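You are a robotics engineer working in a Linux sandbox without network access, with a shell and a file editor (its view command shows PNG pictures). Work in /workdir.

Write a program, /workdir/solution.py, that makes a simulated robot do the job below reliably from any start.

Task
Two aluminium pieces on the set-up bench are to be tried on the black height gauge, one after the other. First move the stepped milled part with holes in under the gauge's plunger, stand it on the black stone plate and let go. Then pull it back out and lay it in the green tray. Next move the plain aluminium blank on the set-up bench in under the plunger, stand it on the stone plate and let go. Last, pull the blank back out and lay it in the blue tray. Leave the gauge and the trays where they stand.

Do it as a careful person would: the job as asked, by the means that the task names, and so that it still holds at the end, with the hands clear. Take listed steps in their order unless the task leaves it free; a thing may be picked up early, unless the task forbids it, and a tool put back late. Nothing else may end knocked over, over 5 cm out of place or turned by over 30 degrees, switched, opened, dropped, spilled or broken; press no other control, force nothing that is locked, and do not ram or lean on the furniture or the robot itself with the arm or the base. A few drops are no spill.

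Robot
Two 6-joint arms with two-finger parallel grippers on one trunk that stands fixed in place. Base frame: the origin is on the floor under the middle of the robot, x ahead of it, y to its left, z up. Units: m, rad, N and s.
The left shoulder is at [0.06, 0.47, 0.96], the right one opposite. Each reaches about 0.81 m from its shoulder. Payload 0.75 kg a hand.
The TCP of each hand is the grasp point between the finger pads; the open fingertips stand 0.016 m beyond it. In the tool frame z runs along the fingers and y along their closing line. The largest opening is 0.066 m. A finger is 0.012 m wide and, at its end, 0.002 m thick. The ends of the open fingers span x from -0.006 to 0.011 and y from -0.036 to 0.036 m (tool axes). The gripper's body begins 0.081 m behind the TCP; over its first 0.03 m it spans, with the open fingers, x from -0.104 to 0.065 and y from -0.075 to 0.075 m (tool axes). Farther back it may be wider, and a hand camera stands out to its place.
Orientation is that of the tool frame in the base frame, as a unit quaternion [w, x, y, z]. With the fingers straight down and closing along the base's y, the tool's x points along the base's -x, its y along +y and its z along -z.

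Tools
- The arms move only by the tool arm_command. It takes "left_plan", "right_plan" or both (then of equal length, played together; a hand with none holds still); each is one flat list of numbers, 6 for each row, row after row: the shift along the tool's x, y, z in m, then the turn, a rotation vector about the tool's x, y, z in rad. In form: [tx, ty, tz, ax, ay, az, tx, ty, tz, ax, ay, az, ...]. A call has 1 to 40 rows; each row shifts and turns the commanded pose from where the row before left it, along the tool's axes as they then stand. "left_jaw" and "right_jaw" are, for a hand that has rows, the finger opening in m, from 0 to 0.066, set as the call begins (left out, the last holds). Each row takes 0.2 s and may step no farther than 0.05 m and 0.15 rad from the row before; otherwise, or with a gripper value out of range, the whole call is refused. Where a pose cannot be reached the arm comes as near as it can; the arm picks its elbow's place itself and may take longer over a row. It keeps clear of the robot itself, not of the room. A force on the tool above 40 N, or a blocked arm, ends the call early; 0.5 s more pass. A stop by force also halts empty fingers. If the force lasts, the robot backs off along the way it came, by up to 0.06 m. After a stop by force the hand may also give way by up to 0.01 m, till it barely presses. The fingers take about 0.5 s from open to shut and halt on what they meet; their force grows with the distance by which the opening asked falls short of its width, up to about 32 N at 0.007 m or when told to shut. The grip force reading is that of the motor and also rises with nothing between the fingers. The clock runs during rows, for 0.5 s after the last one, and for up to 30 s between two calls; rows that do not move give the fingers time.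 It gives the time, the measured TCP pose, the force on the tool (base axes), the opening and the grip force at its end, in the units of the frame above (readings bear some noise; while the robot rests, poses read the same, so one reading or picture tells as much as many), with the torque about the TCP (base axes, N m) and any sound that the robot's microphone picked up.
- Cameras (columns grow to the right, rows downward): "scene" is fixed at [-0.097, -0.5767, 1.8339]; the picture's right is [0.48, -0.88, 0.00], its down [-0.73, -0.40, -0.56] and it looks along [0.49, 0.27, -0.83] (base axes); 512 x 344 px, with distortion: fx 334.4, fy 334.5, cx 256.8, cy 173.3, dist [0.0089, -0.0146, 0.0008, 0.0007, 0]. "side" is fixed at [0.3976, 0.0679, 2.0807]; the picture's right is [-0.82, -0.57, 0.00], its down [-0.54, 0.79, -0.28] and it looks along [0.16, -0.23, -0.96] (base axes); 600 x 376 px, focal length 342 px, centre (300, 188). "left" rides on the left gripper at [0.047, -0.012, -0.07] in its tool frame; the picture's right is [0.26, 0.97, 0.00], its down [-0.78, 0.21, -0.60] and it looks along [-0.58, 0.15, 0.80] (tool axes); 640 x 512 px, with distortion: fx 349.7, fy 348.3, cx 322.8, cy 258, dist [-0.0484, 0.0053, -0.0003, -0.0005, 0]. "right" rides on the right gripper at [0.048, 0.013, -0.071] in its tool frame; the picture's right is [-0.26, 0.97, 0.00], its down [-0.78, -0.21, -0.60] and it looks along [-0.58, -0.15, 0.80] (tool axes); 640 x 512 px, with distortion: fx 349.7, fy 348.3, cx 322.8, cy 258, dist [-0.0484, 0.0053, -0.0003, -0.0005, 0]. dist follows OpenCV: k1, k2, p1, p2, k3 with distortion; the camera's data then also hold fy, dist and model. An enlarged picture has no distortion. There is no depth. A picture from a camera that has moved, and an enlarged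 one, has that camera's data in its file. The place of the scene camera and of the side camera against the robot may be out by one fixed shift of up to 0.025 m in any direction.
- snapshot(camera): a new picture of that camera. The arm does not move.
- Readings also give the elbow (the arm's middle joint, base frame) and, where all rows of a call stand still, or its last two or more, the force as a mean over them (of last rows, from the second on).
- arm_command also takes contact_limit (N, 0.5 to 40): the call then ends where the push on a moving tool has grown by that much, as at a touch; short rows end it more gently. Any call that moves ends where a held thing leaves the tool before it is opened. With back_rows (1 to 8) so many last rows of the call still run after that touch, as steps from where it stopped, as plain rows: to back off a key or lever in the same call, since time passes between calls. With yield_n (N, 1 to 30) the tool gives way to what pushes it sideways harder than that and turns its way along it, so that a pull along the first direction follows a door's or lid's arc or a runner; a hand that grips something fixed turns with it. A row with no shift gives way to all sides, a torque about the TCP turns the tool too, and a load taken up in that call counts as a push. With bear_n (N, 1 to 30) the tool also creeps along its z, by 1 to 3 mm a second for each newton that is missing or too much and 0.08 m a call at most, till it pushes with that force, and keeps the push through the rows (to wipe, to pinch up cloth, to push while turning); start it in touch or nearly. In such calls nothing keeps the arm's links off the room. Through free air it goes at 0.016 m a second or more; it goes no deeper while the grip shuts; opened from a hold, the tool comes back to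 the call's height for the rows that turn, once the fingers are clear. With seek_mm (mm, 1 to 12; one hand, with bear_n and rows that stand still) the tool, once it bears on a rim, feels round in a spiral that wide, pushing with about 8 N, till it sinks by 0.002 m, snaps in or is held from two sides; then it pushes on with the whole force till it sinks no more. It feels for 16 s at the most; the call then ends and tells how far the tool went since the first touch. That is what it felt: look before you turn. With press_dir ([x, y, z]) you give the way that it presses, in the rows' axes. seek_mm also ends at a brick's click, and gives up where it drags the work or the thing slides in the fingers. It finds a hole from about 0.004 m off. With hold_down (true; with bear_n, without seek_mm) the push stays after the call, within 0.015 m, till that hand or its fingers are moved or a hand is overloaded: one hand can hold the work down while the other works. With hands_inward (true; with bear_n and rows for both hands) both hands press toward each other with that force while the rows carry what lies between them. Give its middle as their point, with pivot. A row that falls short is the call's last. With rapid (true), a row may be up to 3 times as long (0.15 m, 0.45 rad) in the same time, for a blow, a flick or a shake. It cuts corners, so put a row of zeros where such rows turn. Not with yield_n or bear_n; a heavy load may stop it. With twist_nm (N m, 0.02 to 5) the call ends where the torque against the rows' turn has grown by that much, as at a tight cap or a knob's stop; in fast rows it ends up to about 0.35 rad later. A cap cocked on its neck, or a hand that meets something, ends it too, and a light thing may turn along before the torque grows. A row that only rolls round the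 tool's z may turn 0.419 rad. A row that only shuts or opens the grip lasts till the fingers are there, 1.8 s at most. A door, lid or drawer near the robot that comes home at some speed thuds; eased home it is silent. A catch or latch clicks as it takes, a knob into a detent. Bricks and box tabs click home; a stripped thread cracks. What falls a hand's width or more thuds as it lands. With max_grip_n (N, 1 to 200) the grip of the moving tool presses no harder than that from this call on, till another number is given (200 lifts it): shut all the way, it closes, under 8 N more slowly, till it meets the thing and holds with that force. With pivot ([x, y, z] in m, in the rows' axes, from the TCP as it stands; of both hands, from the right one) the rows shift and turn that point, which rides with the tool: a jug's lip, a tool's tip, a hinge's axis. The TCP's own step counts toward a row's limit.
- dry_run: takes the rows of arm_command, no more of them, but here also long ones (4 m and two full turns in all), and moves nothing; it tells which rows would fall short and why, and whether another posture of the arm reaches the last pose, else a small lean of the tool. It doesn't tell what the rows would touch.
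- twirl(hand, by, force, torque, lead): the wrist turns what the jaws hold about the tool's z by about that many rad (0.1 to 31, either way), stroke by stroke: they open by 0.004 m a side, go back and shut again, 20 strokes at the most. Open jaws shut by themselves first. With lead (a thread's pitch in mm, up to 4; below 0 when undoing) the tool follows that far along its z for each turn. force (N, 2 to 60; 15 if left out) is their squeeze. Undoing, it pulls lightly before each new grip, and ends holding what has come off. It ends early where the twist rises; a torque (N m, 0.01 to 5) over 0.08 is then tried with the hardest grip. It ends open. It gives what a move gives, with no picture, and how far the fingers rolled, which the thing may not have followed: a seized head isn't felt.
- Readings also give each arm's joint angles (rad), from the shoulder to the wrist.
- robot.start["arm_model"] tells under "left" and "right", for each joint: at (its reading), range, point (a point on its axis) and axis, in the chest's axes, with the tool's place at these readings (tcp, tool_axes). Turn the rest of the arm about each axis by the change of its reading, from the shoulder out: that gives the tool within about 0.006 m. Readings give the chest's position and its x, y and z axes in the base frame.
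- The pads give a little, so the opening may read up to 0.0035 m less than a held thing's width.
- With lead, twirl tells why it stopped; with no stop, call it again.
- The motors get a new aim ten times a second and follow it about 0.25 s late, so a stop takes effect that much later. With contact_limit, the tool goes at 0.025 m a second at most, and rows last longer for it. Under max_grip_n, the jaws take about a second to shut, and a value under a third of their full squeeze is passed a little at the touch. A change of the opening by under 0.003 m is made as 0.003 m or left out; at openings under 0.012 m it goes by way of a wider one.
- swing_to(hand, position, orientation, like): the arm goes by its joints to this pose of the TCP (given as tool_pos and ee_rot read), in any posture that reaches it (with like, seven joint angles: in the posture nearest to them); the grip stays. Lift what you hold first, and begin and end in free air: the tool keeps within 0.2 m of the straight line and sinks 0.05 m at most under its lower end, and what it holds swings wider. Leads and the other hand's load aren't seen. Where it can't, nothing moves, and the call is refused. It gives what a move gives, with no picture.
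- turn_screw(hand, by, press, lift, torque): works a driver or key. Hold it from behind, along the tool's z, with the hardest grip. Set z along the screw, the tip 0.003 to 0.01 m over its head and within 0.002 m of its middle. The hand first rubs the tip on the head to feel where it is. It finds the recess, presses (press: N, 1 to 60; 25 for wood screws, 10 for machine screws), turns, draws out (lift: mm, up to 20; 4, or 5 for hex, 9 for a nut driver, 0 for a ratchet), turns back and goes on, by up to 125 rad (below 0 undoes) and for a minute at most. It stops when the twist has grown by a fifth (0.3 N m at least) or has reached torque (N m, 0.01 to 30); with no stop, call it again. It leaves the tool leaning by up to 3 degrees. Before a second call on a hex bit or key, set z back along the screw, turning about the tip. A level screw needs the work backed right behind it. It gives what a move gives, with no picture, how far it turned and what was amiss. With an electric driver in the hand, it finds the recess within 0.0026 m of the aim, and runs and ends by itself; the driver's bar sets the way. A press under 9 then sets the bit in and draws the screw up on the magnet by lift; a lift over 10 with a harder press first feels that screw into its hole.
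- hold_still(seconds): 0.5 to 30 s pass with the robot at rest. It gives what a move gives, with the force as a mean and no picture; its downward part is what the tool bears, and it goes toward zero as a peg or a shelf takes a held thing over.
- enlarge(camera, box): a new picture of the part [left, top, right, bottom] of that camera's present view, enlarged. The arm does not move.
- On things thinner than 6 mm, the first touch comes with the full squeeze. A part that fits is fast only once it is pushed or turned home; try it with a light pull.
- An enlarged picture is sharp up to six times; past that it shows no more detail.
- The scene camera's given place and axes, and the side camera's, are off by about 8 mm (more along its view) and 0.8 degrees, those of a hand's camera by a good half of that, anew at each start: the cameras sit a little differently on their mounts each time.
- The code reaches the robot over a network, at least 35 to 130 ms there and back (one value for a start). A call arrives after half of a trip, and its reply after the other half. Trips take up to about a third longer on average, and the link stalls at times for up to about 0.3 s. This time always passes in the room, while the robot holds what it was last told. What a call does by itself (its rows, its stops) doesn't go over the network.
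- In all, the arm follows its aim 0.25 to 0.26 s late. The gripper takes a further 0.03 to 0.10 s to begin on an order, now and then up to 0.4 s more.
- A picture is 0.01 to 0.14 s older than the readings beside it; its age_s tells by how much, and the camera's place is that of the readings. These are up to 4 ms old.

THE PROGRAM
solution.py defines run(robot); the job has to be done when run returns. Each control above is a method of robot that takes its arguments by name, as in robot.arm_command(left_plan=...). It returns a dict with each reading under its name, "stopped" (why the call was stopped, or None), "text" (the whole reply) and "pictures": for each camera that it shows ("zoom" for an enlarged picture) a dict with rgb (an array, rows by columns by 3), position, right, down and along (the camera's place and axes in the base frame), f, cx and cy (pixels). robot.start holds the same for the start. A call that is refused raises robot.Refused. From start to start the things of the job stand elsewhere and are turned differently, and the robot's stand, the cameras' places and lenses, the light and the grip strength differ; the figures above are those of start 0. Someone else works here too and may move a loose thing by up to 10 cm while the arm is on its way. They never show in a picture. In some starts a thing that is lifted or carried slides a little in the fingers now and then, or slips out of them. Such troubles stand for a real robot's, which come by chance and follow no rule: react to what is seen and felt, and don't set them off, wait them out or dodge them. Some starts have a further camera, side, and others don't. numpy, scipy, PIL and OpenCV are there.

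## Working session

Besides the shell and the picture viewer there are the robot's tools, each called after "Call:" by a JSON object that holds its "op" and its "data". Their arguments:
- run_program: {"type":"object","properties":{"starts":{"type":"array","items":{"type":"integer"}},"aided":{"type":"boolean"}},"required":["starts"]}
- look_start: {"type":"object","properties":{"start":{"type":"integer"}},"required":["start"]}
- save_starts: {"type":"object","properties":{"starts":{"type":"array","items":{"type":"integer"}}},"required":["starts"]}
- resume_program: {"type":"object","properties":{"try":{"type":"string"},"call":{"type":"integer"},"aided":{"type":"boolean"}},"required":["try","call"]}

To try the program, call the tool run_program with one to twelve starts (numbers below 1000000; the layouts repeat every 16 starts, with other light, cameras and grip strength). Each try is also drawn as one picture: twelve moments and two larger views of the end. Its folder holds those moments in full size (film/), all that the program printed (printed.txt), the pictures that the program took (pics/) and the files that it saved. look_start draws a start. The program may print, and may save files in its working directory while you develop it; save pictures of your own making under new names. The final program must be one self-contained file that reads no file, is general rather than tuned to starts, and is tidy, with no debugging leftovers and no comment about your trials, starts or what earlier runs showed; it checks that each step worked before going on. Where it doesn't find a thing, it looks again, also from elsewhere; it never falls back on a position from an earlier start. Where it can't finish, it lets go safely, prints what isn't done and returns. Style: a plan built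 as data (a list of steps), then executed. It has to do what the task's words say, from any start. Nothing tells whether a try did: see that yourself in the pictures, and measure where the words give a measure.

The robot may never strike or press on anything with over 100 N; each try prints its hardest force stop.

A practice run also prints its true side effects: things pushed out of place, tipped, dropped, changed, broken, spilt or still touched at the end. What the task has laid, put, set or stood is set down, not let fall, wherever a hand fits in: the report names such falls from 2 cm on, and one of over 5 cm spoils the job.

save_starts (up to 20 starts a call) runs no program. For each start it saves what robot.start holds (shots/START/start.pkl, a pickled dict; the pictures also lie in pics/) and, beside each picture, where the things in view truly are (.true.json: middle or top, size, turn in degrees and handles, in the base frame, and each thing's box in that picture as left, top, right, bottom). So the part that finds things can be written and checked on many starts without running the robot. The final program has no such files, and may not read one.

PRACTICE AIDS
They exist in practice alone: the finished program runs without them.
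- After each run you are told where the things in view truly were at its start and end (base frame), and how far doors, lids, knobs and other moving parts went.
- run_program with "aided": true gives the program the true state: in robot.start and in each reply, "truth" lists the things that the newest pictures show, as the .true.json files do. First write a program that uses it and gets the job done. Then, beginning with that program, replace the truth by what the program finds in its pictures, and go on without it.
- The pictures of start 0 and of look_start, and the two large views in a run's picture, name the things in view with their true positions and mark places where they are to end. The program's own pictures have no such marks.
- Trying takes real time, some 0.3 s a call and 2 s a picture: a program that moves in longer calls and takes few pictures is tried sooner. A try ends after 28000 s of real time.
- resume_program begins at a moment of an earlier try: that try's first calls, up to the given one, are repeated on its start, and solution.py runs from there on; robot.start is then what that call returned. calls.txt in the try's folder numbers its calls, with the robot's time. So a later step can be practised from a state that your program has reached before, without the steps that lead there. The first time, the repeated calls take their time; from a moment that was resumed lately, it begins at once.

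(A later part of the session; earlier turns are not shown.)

View /workdir/v/a.png

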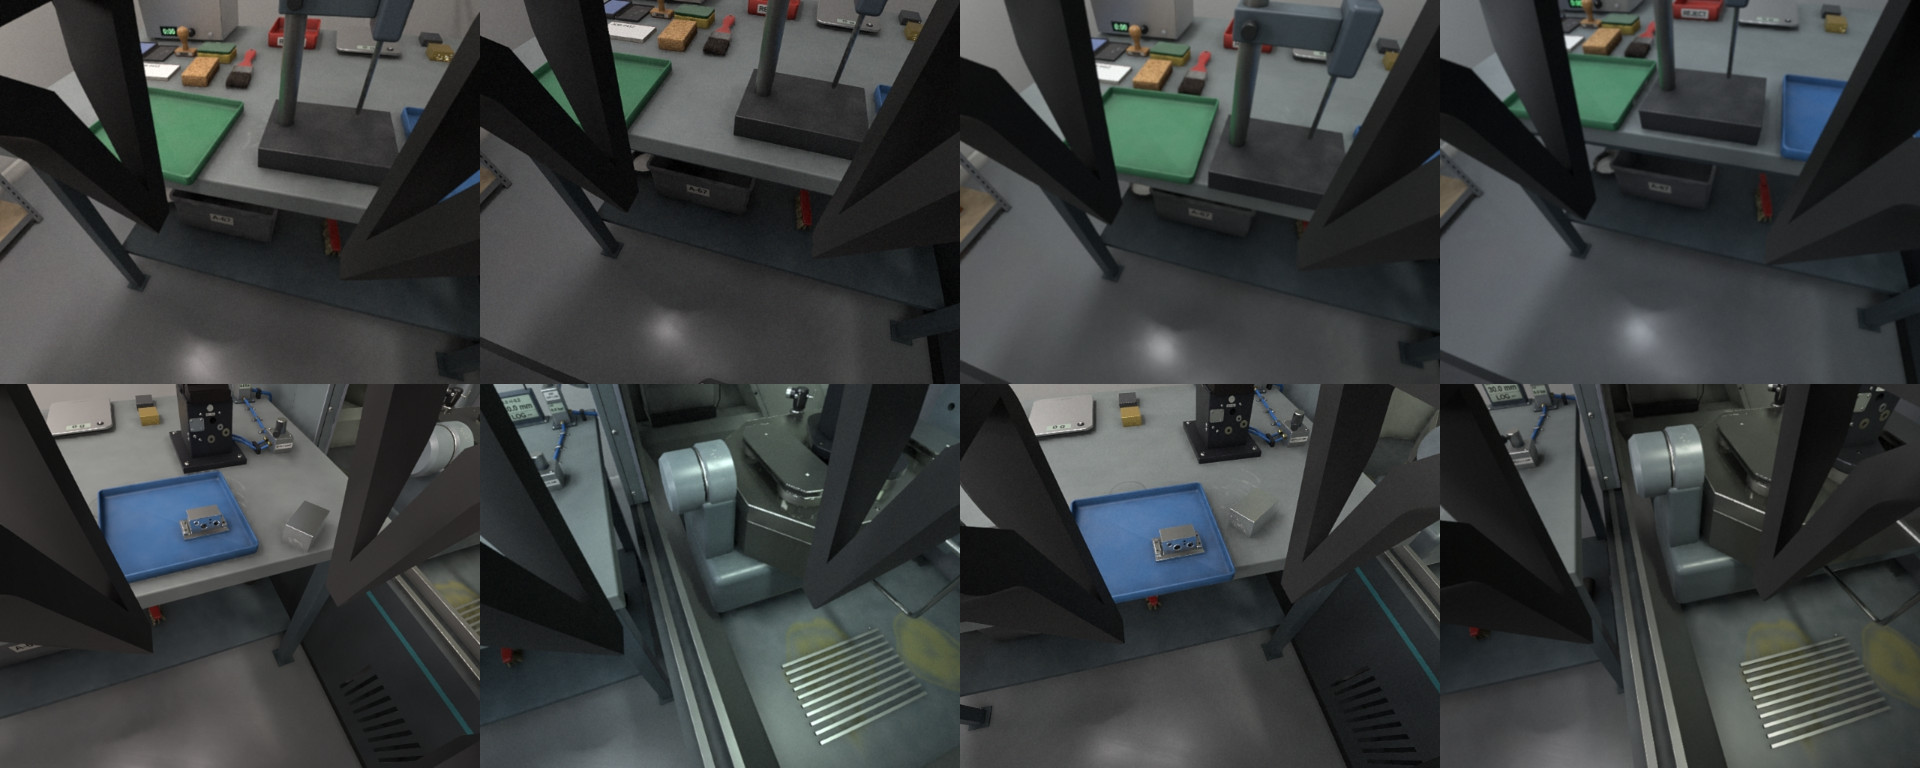

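```bash
cd /workdir; cat > src/a_geometry.py <<'E'
import cv2
import numpy as np
from scipy.spatial.transform import Rotation

# --------------------------------------------------------------------------
# Frames: 4 x 4 matrices
# --------------------------------------------------------------------------

UP = np.array([0.0, 0.0, 1.0])


def frame(rotation=None, position=(0.0, 0.0, 0.0)):
    result = np.eye(4)
    if rotation is not None:
        result[:3, :3] = rotation
    result[:3, 3] = position
    return result


def turn(vector):
    return Rotation.from_rotvec(vector).as_matrix()


def turn_vector(rotation):
    return Rotation.from_matrix(rotation).as_rotvec()


def turn_z(angle):
    c, s = np.cos(angle), np.sin(angle)
    return np.array([[c, -s, 0.0], [s, c, 0.0], [0.0, 0.0, 1.0]])


def turn_y(angle):
    c, s = np.cos(angle), np.sin(angle)
    return np.array([[c, 0.0, s], [0.0, 1.0, 0.0], [-s, 0.0, c]])


def inverse(pose):
    return frame(pose[:3, :3].T, -pose[:3, :3].T @ pose[:3, 3])


def apply(pose, points):
    return np.asarray(points) @ pose[:3, :3].T + pose[:3, 3]


def shifted(pose, shift):
    return frame(pose[:3, :3], pose[:3, 3] + shift)


def nudged(pose, change):
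    """The pose shifted by change[:3] and turned on the spot by change[3:]."""
    return frame(turn(change[3:]) @ pose[:3, :3], pose[:3, 3] + change[:3])


def difference(pose, origin):
    """The change that nudges origin onto pose."""
    return np.r_[pose[:3, 3] - origin[:3, 3], turn_vector(pose[:3, :3] @ origin[:3, :3].T)]


def level(heading):
    return np.array([np.cos(heading), np.sin(heading), 0.0])


def bearing(vector):
    return np.arctan2(vector[1], vector[0])


def wrapped(angle):
    return (angle + np.pi) % (2 * np.pi) - np.pi


def tool_pose(position, heading, dip):
    """Fingers pointing along heading and down by dip, closing on a level line."""
    return frame(turn_z(heading) @ turn_y(np.pi / 2 + dip), position)


def straight(start, end, step, spin=0.08):
    """Evenly spaced poses on the straight way from start (left out) to end."""
    change = difference(end, start)
    count = int(max(np.linalg.norm(change[:3]) / step, np.linalg.norm(change[3:]) / spin)) + 1
    return [nudged(start, change * (i + 1) / count) for i in range(count)]


class Chain:
    """Kinematics of one arm: waist, shoulder, elbow and a three-axis wrist."""

    LOW = np.array([-1.6, -0.6, 0.0, -2.9, 0.2, -2.9])
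    HIGH = np.array([1.6, 1.37, 2.5, 2.9, 2.1, 2.9])

    def __init__(self, model, chest):
        shoulder, elbow, wrist = (np.array(model["point"][i]) for i in (1, 3, 5))
        self.shoulder = shoulder + chest
        self.upper = np.linalg.norm(elbow - shoulder)
        self.fore = np.linalg.norm(wrist - elbow)
        self.hand = np.linalg.norm(model["tcp"] - wrist)

    def pose(self, joints):
        waist, lean, bend, roll, pitch, twist = joints
        forearm = turn_z(waist) @ turn_y(lean + bend)
        rotation = forearm @ turn_z(roll) @ turn_y(pitch) @ turn_z(twist)
        return frame(rotation, self.elbow(joints) + forearm[:, 2] * self.fore + rotation[:, 2] * self.hand)

    def elbow(self, joints):
        return self.shoulder + (np.sin(joints[1]) * level(joints[0]) + np.cos(joints[1]) * UP) * self.upper

    def joints(self, pose):
        """Joints for a pose, elbow up; out of reach, the elbow comes out straight."""
        wrist = pose[:3, 3] - pose[:3, 2] * self.hand - self.shoulder
        waist = bearing(wrist)
        cosine = (wrist @ wrist - self.upper ** 2 - self.fore ** 2) / (2 * self.upper * self.fore)
        bend = np.arccos(np.clip(cosine, -1.0, 1.0))
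        lean = (np.arctan2(np.hypot(wrist[0], wrist[1]), wrist[2])
                - np.arctan2(self.fore * np.sin(bend), self.upper + self.fore * np.cos(bend)))
        rest = (turn_z(waist) @ turn_y(lean + bend)).T @ pose[:3, :3]
        return np.array([waist, lean, bend, np.arctan2(rest[1, 2], rest[0, 2]),
                         np.arccos(np.clip(rest[2, 2], -1.0, 1.0)), np.arctan2(rest[2, 1], -rest[2, 0])])

E
cat > src/x1.py <<'E'
import pickle
np.set_printoptions(precision=1,suppress=True,linewidth=200)
class Arm:
    PLAY=np.array([3,21,9,3,4,3])*1e-3
    def __init__(s,robot,side,LOG):
        s.robot,s.side,s.LOG=robot,side,LOG
        s.chain=Chain(robot.start['arm_model'][side],np.array(robot.start['chest position']))
        s.read(robot.start); s.aim=s.pose.copy(); s.centre=np.array([0,-20,-4,0,0,0])*1e-3; s.slack=np.zeros(6)
    def read(s,r):
        w,x,y,z=r[s.side+'_ee_rot']; s.pose=frame(Rotation.from_quat([x,y,z,w]).as_matrix(),r[s.side+'_tool_pos']); s.q=s.chain.joints(s.pose); s.r=r
    def follow(s,qs,quiet=False,**k):
        aim=s.aim; at=s.q.copy(); slack=np.clip((s.chain.joints(aim)-s.q-s.centre)/s.PLAY,-1,1); rows=[]; q0=s.q; moved=np.zeros(6)
        def add(q):
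            nonlocal aim
            for nxt in straight(aim,s.chain.pose(q),0.045,0.14):
                d=inverse(aim)@nxt; rows.append(np.r_[d[:3,3],turn_vector(d[:3,:3])]); aim=nxt
        for i,q in enumerate(qs):
            mv=np.abs(q-at)>0.0015; new=np.where(mv,np.sign(q-at),slack)
            if i==0 and abs(new[1]-slack[1])>.5: add(at+s.centre+new*s.PLAY)
            moved=np.where(new!=slack,0,moved)+np.where(mv,np.abs(q-at),0)
            slack=new; at=np.where(mv,q,at); add(at+s.centre+slack*s.PLAY)
        for i in range(0,len(rows),40):
            r=s.robot.arm_command(**{s.side+'_plan':np.concatenate(rows[i:i+40]).tolist()},**k)
            if r['stopped']: break
        s.read(r); s.aim=aim
        bad=[v for kk,v in r.items() if 'reach' in kk]
        if r['stopped'] or bad: s.aim=s.pose.copy(); print('STOP',r['stopped'],bad)
        else:
            e=s.chain.joints(aim)-s.q
            s.centre=np.where(moved>0.01,e-slack*s.PLAY,np.clip(s.centre,e-s.PLAY,e+s.PLAY))
            s.LOG.append(('move',s.side,slack,moved,e,s.q,difference(s.pose,s.chain.pose(qs[-1])),r[s.side+'_wrist_force']))
    def line(s,T,step=0.02,**k): s.follow([s.chain.joints(p) for p in straight(s.pose,T,step)],**k)
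    def sweep(s,q,**k):
        n=int(np.max(np.abs(q-s.q)/[.07,.06,.09,.15,.12,.15]))+2
        s.follow([s.q+(q-s.q)*(.5-.5*np.cos(np.pi*(i+1)/n)) for i in range(n)],**k)
    def go(s,T): s.sweep(s.chain.joints(T))
    def snap(s,tag):
        r=s.robot.snapshot(camera=s.side); s.LOG.append(('hand',s.side,tag,r['pictures'][s.side],s.pose,s.r[s.side+'_finger_gap'],r.get('truth')))
def zoom(robot,LOG,cam,P,k,tag):
    if cam not in robot.start['pictures']: return
    c=robot.start['pictures'][cam]; d=np.asarray(P)-c['position']; z=d@c['along']; H,W=c['rgb'].shape[:2]
    u=np.array([c['cx']+c['f']*(d@c['right'])/z, c['cy']+c['f']*(d@c['down'])/z]); h=np.array([W,H])/k/2; u=np.clip(u,h,[W,H]-h)
    r=robot.enlarge(camera=cam,box=[int(v) for v in np.r_[u-h,u+h]]); LOG.append(('zoom',cam,tag,r['pictures']['zoom'],r.get('truth')))
D=np.radians
def run(robot):
    LOG=[('start',robot.start)]; T={}
    for t in robot.start['truth']: T.setdefault(t['name'],t)
    G=np.array(T['gauge plate']['top']); M=np.array(T['milled part']['centre']); B=np.array(T['aluminium blank']['centre']); Gr=np.array(T['green parts tray']['top'])
    R,L=Arm(robot,'right',LOG),Arm(robot,'left',LOG)
    R.snap('start'); L.snap('start')
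    for a in(R,L): q=a.q.copy(); q[0]=0; a.sweep(q)
    L.go(tool_pose([.38,.45,1.1],0,D(70))); R.go(tool_pose([.38,-.42,1.1],0,D(70)))
    for cam in('scene','side'):
        zoom(robot,LOG,cam,(M+B)/2,2.5,'pieces'); zoom(robot,LOG,cam,G+[0,.03,.08],2.5,'gauge')
    zoom(robot,LOG,'scene',B,5,'blank')
    def back(P,h,d,b,up=0): T=tool_pose(P,h,d); return shifted(T,-b*T[:3,2]+up*UP)
    def reach(a,T): q=a.chain.joints(T); return q[2]>.3 and q[4]>.25 and abs(q[3])<2.5
    def visit(a,T,tag):
        if reach(a,T): a.go(T); a.snap(tag); return True
    mid=(M+B)/2
    visit(R,back(mid+[-.08,0,0],D(10),D(75),.17),'over')
    hb=wrapped(2*D(T['aluminium blank']['yaw']+90))/2
    if visit(R,back(B,hb,D(60),.07,.05),'blank far'):
        R.line(back(B,hb,D(60),.035,.015)); R.snap('blank near'); R.line(back(B,hb,D(60),.07,.07))
    hm=D(90) if reach(R,back(M,D(90),D(45),.05,.04)) else 0
    if visit(R,back(M,hm,D(45),.05,.07),'milled far'):
        R.line(back(M,hm,D(45),.03,.015)); R.snap('milled near'); R.line(back(M,hm,D(45),.05,.08))
    h=D(45); S=G-.06*level(h)+.025*UP
    visit(R,back(S,h,D(45),.08,.03),'gauge far')
    if reach(R,back(S,h,D(30),.02,.005)): R.line(back(S,h,D(30),.02,.005)); R.snap('gauge near'); R.line(back(S,h,D(45),.08,.03))
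    R.go(tool_pose([.5,-.47,1.1],0,D(50)))
    for bend in(1.0,.8,.65,.55,.45,.35,.25,.45,.8):
        R.line(R.chain.pose([0,1.2-bend/2,bend,0,.8-bend/2,0]),step=.008)
    R.go(tool_pose([.38,-.42,1.1],0,D(70)))
    visit(L,back(Gr+[-.06,0,0],D(-10),D(70),.15),'green')
    visit(L,back(G+[-.05,0,.03],D(-40),D(45),.09,.02),'gauge far')
    K=G+.25*UP
    visit(L,back(K,D(-30),D(30),.12,-.03),'knob far')
    if reach(L,back(K,D(-30),D(15),.05)): L.line(back(K,D(-30),D(15),.05)); L.snap('knob near')
    pickle.dump(LOG,open('log.pkl','wb'))
    print('forces',[round(float(np.linalg.norm(l[7]))) for l in LOG if l[0]=='move' and l[5][2]<.7])
E
cat src/a_geometry.py src/x1.py > solution.py
```

```text
(no output)
```

Call:
{"op": "run_program", "data": {"starts": [1,2], "aided": true}}

```text
start 1: the program ran to its end; ended at 72 s after 44 calls; force stops 0; side effects: none; picture: runs/009_start1/film.png
truly, at the start (base frame, m): milled part middle [0.61, -0.343, 0.873], turned 180.0 degrees; gauge plate top [0.62, -0.068, 0.89], turned -90.0 degrees; green parts tray top [0.604, 0.265, 0.854], turned 84.0 degrees; aluminium blank middle [0.547, -0.514, 0.87], turned 38.0 degrees; blue blank tray top [0.64, -0.293, 0.854], turned -90.0 degrees; gauge plunger middle [0.62, -0.068, 1.081], slid to -0.0 (shut 0.0, open 0.07); gauge data button middle [0.62, -0.086, 1.044], slid to -0.0 (shut 0.0, open 0.002); height gauge middle [0.62, -0.033, 0.995], turned -90.0 degrees; blue blank tray middle [0.64, -0.293, 0.861], turned -90.0 degrees
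truly, at the end (base frame, m): milled part middle [0.61, -0.343, 0.873], turned 180.0 degrees; gauge plate top [0.62, -0.068, 0.89], turned -90.0 degrees; green parts tray top [0.604, 0.265, 0.854], turned 84.0 degrees; aluminium blank middle [0.591, -0.589, 0.87], turned 37.0 degrees; blue blank tray top [0.64, -0.293, 0.854], turned -90.0 degrees; gauge plunger middle [0.62, -0.068, 1.081], slid to -0.0 (shut 0.0, open 0.07); gauge data button middle [0.62, -0.086, 1.044], slid to -0.0 (shut 0.0, open 0.002); height gauge middle [0.62, -0.033, 0.995], turned -90.0 degrees; blue blank tray middle [0.64, -0.293, 0.861], turned -90.0 degrees; green parts tray middle [0.604, 0.265, 0.861], turned 84.0 degrees
truly, parts that move: gauge plunger slides from 0 (shut) to 70 (open) mm: -0 at the start, -0 to -0 on the way, -0 at the end; gauge data button slides from 0 (shut) to 2 (open) mm: -0 at the start, -0 to -0 on the way, -0 at the end; bench vise right jaw slides from 0 (shut) to 6 (open) mm: 0 at the start, 0 to 0 on the way, 0 at the end; bench vise lever turns from -35 (shut) to 35 (open) degrees: 35 at the start, 35 to 35 on the way, 35 at the end; bench vise left jaw slides from 0 (shut) to 6 (open) mm: 0 at the start, 0 to 0 on the way, 0 at the end; air supply lever turns from -35 (shut) to 35 (open) degrees: -35 at the start, -35 to -35 on the way, -35 at the end; parts scale tare button slides from 0 (shut) to 2 (open) mm: -0 at the start, -0 to -0 on the way, -0 at the end
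forces [6, 28, 8, 30, 33, 34, 34, 32, 38, 25, 11, 27]

start 2: the program ran to its end; ended at 71 s after 44 calls; force stops 0; side effects: none; picture: runs/009_start2/film.png
truly, at the start (base frame, m): milled part middle [0.61, -0.268, 0.873], turned 180.0 degrees; gauge plate top [0.62, 0.007, 0.89], turned -90.0 degrees; green parts tray top [0.591, 0.435, 0.854], turned 91.0 degrees; aluminium blank middle [0.592, -0.424, 0.87], turned 75.0 degrees; blue blank tray top [0.64, -0.218, 0.854], turned -90.0 degrees; start button middle [-0.025, -0.648, 1.105], slid to -0.0 (shut 0.0, open 0.004); vise clamp switch middle [-0.042, -0.64, 1.19], turned to -45.0 degrees (shut -45.0, open 45.0); gauge plunger middle [0.62, 0.007, 1.081], slid to -0.0 (shut 0.0, open 0.07); height gauge middle [0.62, 0.042, 0.995], turned -90.0 degrees; stop button middle [-0.095, -0.648, 1.105], slid to -0.0 (shut 0.0, open 0.004); emergency stop button middle [-0.095, -0.628, 1.02], slid to 0.0 (shut 0.0, open 0.008)
truly, at the end (base frame, m): milled part middle [0.61, -0.268, 0.873], turned 180.0 degrees; gauge plate top [0.62, 0.007, 0.89], turned -90.0 degrees; green parts tray top [0.591, 0.435, 0.854], turned 91.0 degrees; aluminium blank middle [0.626, -0.496, 0.87], turned 82.0 degrees; blue blank tray top [0.64, -0.218, 0.854], turned -90.0 degrees; gauge plunger middle [0.62, 0.007, 1.081], slid to -0.0 (shut 0.0, open 0.07); height gauge middle [0.62, 0.042, 0.995], turned -90.0 degrees; blue blank tray middle [0.64, -0.218, 0.861], turned -90.0 degrees
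truly, parts that move: start button slides from 0 (shut) to 4 (open) mm: -0 at the start, -0 to -0 on the way, -0 at the end; vise clamp switch turns from -45 (shut) to 45 (open) degrees: -45 at the start, -45 to -45 on the way, -45 at the end; gauge plunger slides from 0 (shut) to 70 (open) mm: -0 at the start, -0 to -0 on the way, -0 at the end; stop button slides from 0 (shut) to 4 (open) mm: -0 at the start, -0 to -0 on the way, -0 at the end; emergency stop button slides from 0 (shut) to 8 (open) mm: 0 at the start, 0 to 0 on the way, 0 at the end; bench vise right jaw slides from 0 (shut) to 6 (open) mm: 0 at the start, 0 to 0 on the way, 0 at the end; bench vise lever turns from -35 (shut) to 35 (open) degrees: 35 at the start, 35 to 35 on the way, 35 at the end; bench vise left jaw slides from 0 (shut) to 6 (open) mm: 0 at the start, 0 to 0 on the way, 0 at the end
forces [26, 8, 27, 29, 30, 30, 11, 35]
```

```bash
cd /workdir; cat > an5.py <<'E'
import pickle,glob,sys,numpy as np
np.set_printoptions(precision=0,suppress=True,linewidth=200)
for f in sorted(glob.glob(f'runs/{sys.argv[1]}*/log.pkl')):
    L=pickle.load(open(f,'rb')); M=[l for l in L if l[0]=='move']
    if len(sys.argv)>2:
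        for l in M: print(l[1][0],l[2],(l[3]>.01)*1,l[4]*1e3,'bend %.2f'%l[5][2],l[6][:3]*1e3,l[6][3:]*57.3,np.round(l[7]))
    for side in('right','left'):
        o=[]
        for j in range(6):
            o.append([np.median([l[4][j] for l in M if l[1]==side and l[3][j]>.01 and l[2][j]==s and l[5][2]>.5] or [np.nan])*1e3 for s in(-1,1)])
        print(f[5:16],side,np.array(o).ravel(),'pos err',np.percentile([np.linalg.norm(l[6][:3])*1e3 for l in M if l[1]==side],[50,90,100]),'F',max(np.linalg.norm(l[7]) for l in M if l[1]==side).round())
E
python3 an5.py 009_start1 v; python3 an5.py 009_start2
```

```text
r [-1.  1.  0.  0.  0.  0.] [1 0 0 0 0 0] [ 4.  1. -1. -6.  1.  8.] bend 1.37 [-0. -1.  0.] [ 0. -0.  0.] [-2.  1.  2.]
l [1. 1. 0. 0. 0. 0.] [1 0 0 0 0 0] [ -9. -30. -14.  21.   8.  -2.] bend 0.31 [  3.   2. -19.] [-1.  2.  0.] [ 5. -0. -3.]
l [-1. -1.  1.  1. -1.  1.] [1 1 1 1 1 1] [-26. -11.  -2.  30.  -0. -17.] bend 1.64 [-5.  2.  7.] [-0. -1. -1.] [11. -1.  9.]
r [ 1. -1.  1. -1. -1. -1.] [1 1 1 1 1 1] [ 12. -15.   4. -12.  -2.   6.] bend 1.63 [-4. -0.  8.] [ 1. -1.  0.] [12.  2.  8.]
r [-1.  1. -1.  1. -1. -1.] [1 1 1 1 1 1] [  3.   8. -10.  -8.  -4.   2.] bend 1.53 [ 2.  2. -6.] [ 0.  1. -0.] [-13.  -0.  -4.]
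r [ 1.  1. -1. -1. -1.  1.] [1 1 1 1 1 1] [  4.   8.  -8. -18.  -3.  15.] bend 1.46 [ 0.  3. -0.] [0. 0. 1.] [-16.  -2.  -2.]
r [-1.  1.  1. -1. -1.  1.] [1 1 1 1 1 1] [ -4.   6.  15. -19.  -8.  16.] bend 1.53 [1. 1. 0.] [-0.  0. -0.] [2. 1. 6.]
r [ 1. -1. -1.  1.  1. -1.] [1 1 1 1 1 1] [  3. -29. -10.  -8.   3.   1.] bend 1.42 [-1. -1.  2.] [-0. -0. -0.] [ 0. -2. -9.]
r [-1.  1. -1.  1.  1. -1.] [1 1 1 1 1 1] [-2.  3. -5.  1. -0. -9.] bend 0.64 [-0. -1. -6.] [-0.  1. -0.] [-28.   3.  -4.]
r [ 1.  1.  1.  1. -1. -1.] [1 1 1 1 1 1] [  2.  -4.  19.  -1. -13.  -9.] bend 0.79 [ 0.  1. -1.] [0. 0. 0.] [ 5. -2.  5.]
r [-1. -1. -1. -1.  1.  1.] [1 1 1 0 1 1] [ -1. -51.   8.  -7.  -8.  -5.] bend 0.61 [ 1. -2. -1.] [ 0.  0. -0.] [-1.  1. -8.]
r [ 1. -1.  1. -1. -1.  1.] [1 1 1 1 1 1] [  3. -36.  15.   1. -10.  -1.] bend 1.36 [-3. -1.  4.] [-0. -1.  0.] [18. 10.  1.]
r [-1. -1.  1. -1.  1.  1.] [1 1 1 1 1 1] [  1. -22.   3. -20.   6.  10.] bend 1.59 [-3.  1.  2.] [ 1. -1.  0.] [16.  1.  5.]
r [ 1.  1. -1. -1. -1.  1.] [0 1 1 1 1 0] [  2.   2.  -5. -12. -12.   4.] bend 0.99 [ 2.  3. -9.] [-0.  1.  0.] [-23.  -1.  -5.]
r [-1.  1. -1.  1.  1. -1.] [0 1 1 0 1 0] [  0.   3.  -9. -23.  -8.  17.] bend 0.80 [-1.  2. -2.] [0. 0. 0.] [-26.   1.  -7.]
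r [-1.  1. -1. -1.  1.  1.] [0 1 1 1 1 1] [  1.   6. -19.  -7.   2.  -0.] bend 0.66 [-0. -1. -1.] [-0. -0. -0.] [-29.  -0.  -7.]
r [-1.  1. -1.  1.  1. -1.] [0 1 1 1 1 1] [  0.   7. -21.  -4.   4.  -8.] bend 0.55 [-0.  1. -0.] [ 0. -0.  0.] [-31.   1.  -9.]
r [-1.  1. -1. -1.  1. -1.] [0 1 1 0 1 0] [ -0.   7. -23.  -5.   7.  -7.] bend 0.45 [ 0.  1. -0.] [-0. -0.  0.] [-32.   0.  -9.]
r [-1.  1. -1.  1.  1. -1.] [0 1 1 0 1 0] [  0.   7. -19. -11.   1.   0.] bend 0.35 [-0.  1.  1.] [-0.  0.  0.] [-32.   1.  -9.]
r [-1.  1. -1. -1.  1.  1.] [0 1 1 0 1 0] [ 2. -1. -3. -9. -7. -1.] bend 0.23 [ 1. -2. -0.] [-0.  0. -0.] [-32.   0.  -8.]
r [ 1. -1.  1.  1. -1.  1.] [0 1 1 0 1 0] [  4. -55.  26.  -4. -19.  -3.] bend 0.44 [ 2.  2. -5.] [0. 0. 0.] [37.  0.  8.]
r [-1. -1.  1.  1. -1. -1.] [0 1 1 0 1 0] [ -0. -50.  20. -18. -20.   8.] bend 0.81 [-1.  1.  1.] [0. 0. 0.] [30.  0.  5.]
r [ 1. -1.  1. -1.  1.  1.] [1 1 1 1 1 1] [ 14. -15.   7. -15.   4.  14.] bend 1.64 [-3. -4.  7.] [ 0. -2. -0.] [13.  2.  7.]
l [-1.  1. -1.  1. -1. -1.] [1 1 1 1 1 1] [-12.  16. -17.  19.   2. -13.] bend 1.38 [-1. -5. -6.] [ 1.  0. -0.] [-14.   7.  -2.]
l [-1.  1. -1.  1. -1.  1.] [1 1 1 1 1 1] [ -6.  13. -11.   8.  -8.   3.] bend 0.70 [-2. -1.  0.] [ 0. -0.  0.] [-16.  18.  -4.]
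l [-1. -1. -1.  1.  1. -1.] [1 1 1 1 1 1] [ -1.  -7. -33.   4.   7.   7.] bend 0.34 [-4.  1.  6.] [-1. -0. -0.] [ -3.   5. -10.]
l [ 1.  1. -1.  1. -1. -1.] [1 1 1 1 1 1] [ -3.  18. -15.  24.  -9. -20.] bend 0.31 [ 5.  1. -7.] [ 1.  0. -0.] [-15.  21.  -6.]
009_start1/ right [  0.   3. -29.   6.  -9.  15. -13.  -4.  -9.   3.  -4.  10.] pos err [ 2.  9. 10.] F 38.0
009_start1/ left [-12.  nan -11.  15. -14.  -2.  nan  19.  -0.  nan -13.  -7.] pos err [ 8. 14. 19.] F 27.0
009_start2/ right [ -6.  -5. -39.  -1.  -4.   1.  22.  22.  -5.   1. -16. -11.] pos err [ 3.  9. 15.] F 35.0
009_start2/ left [ -9.  -3. -20.   9. -13.   4.  16.  21. -10.   4.  -9.  -8.] pos err [ 6. 10. 10.] F 21.0
```

```bash
cd /workdir && ls -la . src runs && cat src/a_geometry.py
```

```text
.:
total 88
drwxr-xr-x  8 agent agent 4096 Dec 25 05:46 .
drwxr-xr-x 22 root  root  4096 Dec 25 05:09 ..
-rw-r--r--  1 agent agent  644 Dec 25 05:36 an1.py
-rw-r--r--  1 agent agent  530 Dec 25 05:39 an2.py
-rw-r--r--  1 agent agent  744 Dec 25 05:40 an3.py
-rw-r--r--  1 agent agent 1177 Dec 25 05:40 an4.py
-rw-r--r--  1 agent agent  794 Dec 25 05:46 an5.py
-rw-r--r--  1 agent agent 1366 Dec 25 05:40 kin.py
-rw-r--r--  1 agent agent 2524 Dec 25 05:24 m2.py
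-rw-r--r--  1 agent agent  934 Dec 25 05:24 meas.py
drwxr-xr-x  2 agent agent 4096 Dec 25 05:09 pics
drwxr-xr-x 11 agent agent 4096 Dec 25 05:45 runs
drwxr-xr-x 18 agent agent 4096 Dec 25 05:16 shots
-rw-r--r--  1 agent agent  827 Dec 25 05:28 show.py
-rw-r--r--  1 agent agent 9147 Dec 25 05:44 solution.py
drwxr-xr-x  2 agent agent 4096 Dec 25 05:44 src
drwxr-xr-x  3 agent agent 4096 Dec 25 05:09 start0
-rw-r--r--  1 agent agent  707 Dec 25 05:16 summ.py
drwxr-xr-x  2 agent agent 4096 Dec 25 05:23 v

runs:
total 44
drwxr-xr-x 11 agent agent 4096 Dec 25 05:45 .
drwxr-xr-x  8 agent agent 4096 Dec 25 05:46 ..
drwxr-xr-x  4 agent agent 4096 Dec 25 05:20 002_start3
drwxr-xr-x  4 agent agent 4096 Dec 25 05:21 003_start3
drwxr-xr-x  4 agent agent 4096 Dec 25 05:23 004_start3
drwxr-xr-x  4 agent agent 4096 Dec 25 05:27 005_start3
drwxr-xr-x  4 agent agent 4096 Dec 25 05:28 006_start3
drwxr-xr-x  4 agent agent 4096 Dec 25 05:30 007_start3
drwxr-xr-x  4 agent agent 4096 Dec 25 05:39 008_start7
drwxr-xr-x  4 agent agent 4096 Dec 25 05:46 009_start1
drwxr-xr-x  4 agent agent 4096 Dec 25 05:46 009_start2

src:
total 32
drwxr-xr-x 2 agent agent 4096 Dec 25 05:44 .
drwxr-xr-x 8 agent agent 4096 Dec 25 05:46 ..
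-rw-r--r-- 1 agent agent 4013 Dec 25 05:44 a_geometry.py
-rw-r--r-- 1 agent agent  938 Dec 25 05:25 e1.py
-rw-r--r-- 1 agent agent 1072 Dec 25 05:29 e2.py
-rw-r--r-- 1 agent agent 3098 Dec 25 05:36 x0.py
-rw-r--r-- 1 agent agent 5134 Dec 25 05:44 x1.py
import cv2
import numpy as np
from scipy.spatial.transform import Rotation

# --------------------------------------------------------------------------
# Frames: 4 x 4 matrices
# --------------------------------------------------------------------------

UP = np.array([0.0, 0.0, 1.0])


def frame(rotation=None, position=(0.0, 0.0, 0.0)):
    result = np.eye(4)
    if rotation is not None:
        result[:3, :3] = rotation
    result[:3, 3] = position
    return result


def turn(vector):
    return Rotation.from_rotvec(vector).as_matrix()


def turn_vector(rotation):
    return Rotation.from_matrix(rotation).as_rotvec()


def turn_z(angle):
    c, s = np.cos(angle), np.sin(angle)
    return np.array([[c, -s, 0.0], [s, c, 0.0], [0.0, 0.0, 1.0]])


def turn_y(angle):
    c, s = np.cos(angle), np.sin(angle)
    return np.array([[c, 0.0, s], [0.0, 1.0, 0.0], [-s, 0.0, c]])


def inverse(pose):
    return frame(pose[:3, :3].T, -pose[:3, :3].T @ pose[:3, 3])


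def apply(pose, points):
    return np.asarray(points) @ pose[:3, :3].T + pose[:3, 3]


def shifted(pose, shift):
    return frame(pose[:3, :3], pose[:3, 3] + shift)


def nudged(pose, change):
    """The pose shifted by change[:3] and turned on the spot by change[3:]."""
    return frame(turn(change[3:]) @ pose[:3, :3], pose[:3, 3] + change[:3])


def difference(pose, origin):
    """The change that nudges origin onto pose."""
    return np.r_[pose[:3, 3] - origin[:3, 3], turn_vector(pose[:3, :3] @ origin[:3, :3].T)]


def level(heading):
    return np.array([np.cos(heading), np.sin(heading), 0.0])


def bearing(vector):
    return np.arctan2(vector[1], vector[0])


def wrapped(angle):
    return (angle + np.pi) % (2 * np.pi) - np.pi


def tool_pose(position, heading, dip):
    """Fingers pointing along heading and down by dip, closing on a level line."""
    return frame(turn_z(heading) @ turn_y(np.pi / 2 + dip), position)


def straight(start, end, step, spin=0.08):
    """Evenly spaced poses on the straight way from start (left out) to end."""
    change = difference(end, start)
    count = int(max(np.linalg.norm(change[:3]) / step, np.linalg.norm(change[3:]) / spin)) + 1
    return [nudged(start, change * (i + 1) / count) for i in range(count)]


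class Chain:
    """Kinematics of one arm: waist, shoulder, elbow and a three-axis wrist."""

    LOW = np.array([-1.6, -0.6, 0.0, -2.9, 0.2, -2.9])
    HIGH = np.array([1.6, 1.37, 2.5, 2.9, 2.1, 2.9])

    def __init__(self, model, chest):
        shoulder, elbow, wrist = (np.array(model["point"][i]) for i in (1, 3, 5))
        self.shoulder = shoulder + chest
        self.upper = np.linalg.norm(elbow - shoulder)
        self.fore = np.linalg.norm(wrist - elbow)
        self.hand = np.linalg.norm(model["tcp"] - wrist)

    def pose(self, joints):
        waist, lean, bend, roll, pitch, twist = joints
        forearm = turn_z(waist) @ turn_y(lean + bend)
        rotation = forearm @ turn_z(roll) @ turn_y(pitch) @ turn_z(twist)
        return frame(rotation, self.elbow(joints) + forearm[:, 2] * self.fore + rotation[:, 2] * self.hand)

    def elbow(self, joints):
        return self.shoulder + (np.sin(joints[1]) * level(joints[0]) + np.cos(joints[1]) * UP) * self.upper

    def joints(self, pose):
        """Joints for a pose, elbow up; out of reach, the elbow comes out straight."""
        wrist = pose[:3, 3] - pose[:3, 2] * self.hand - self.shoulder
        waist = bearing(wrist)
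        cosine = (wrist @ wrist - self.upper ** 2 - self.fore ** 2) / (2 * self.upper * self.fore)
        bend = np.arccos(np.clip(cosine, -1.0, 1.0))
        lean = (np.arctan2(np.hypot(wrist[0], wrist[1]), wrist[2])
                - np.arctan2(self.fore * np.sin(bend), self.upper + self.fore * np.cos(bend)))
        rest = (turn_z(waist) @ turn_y(lean + bend)).T @ pose[:3, :3]
        return np.array([waist, lean, bend, np.arctan2(rest[1, 2], rest[0, 2]),
                         np.arccos(np.clip(rest[2, 2], -1.0, 1.0)), np.arctan2(rest[2, 1], -rest[2, 0])])
```

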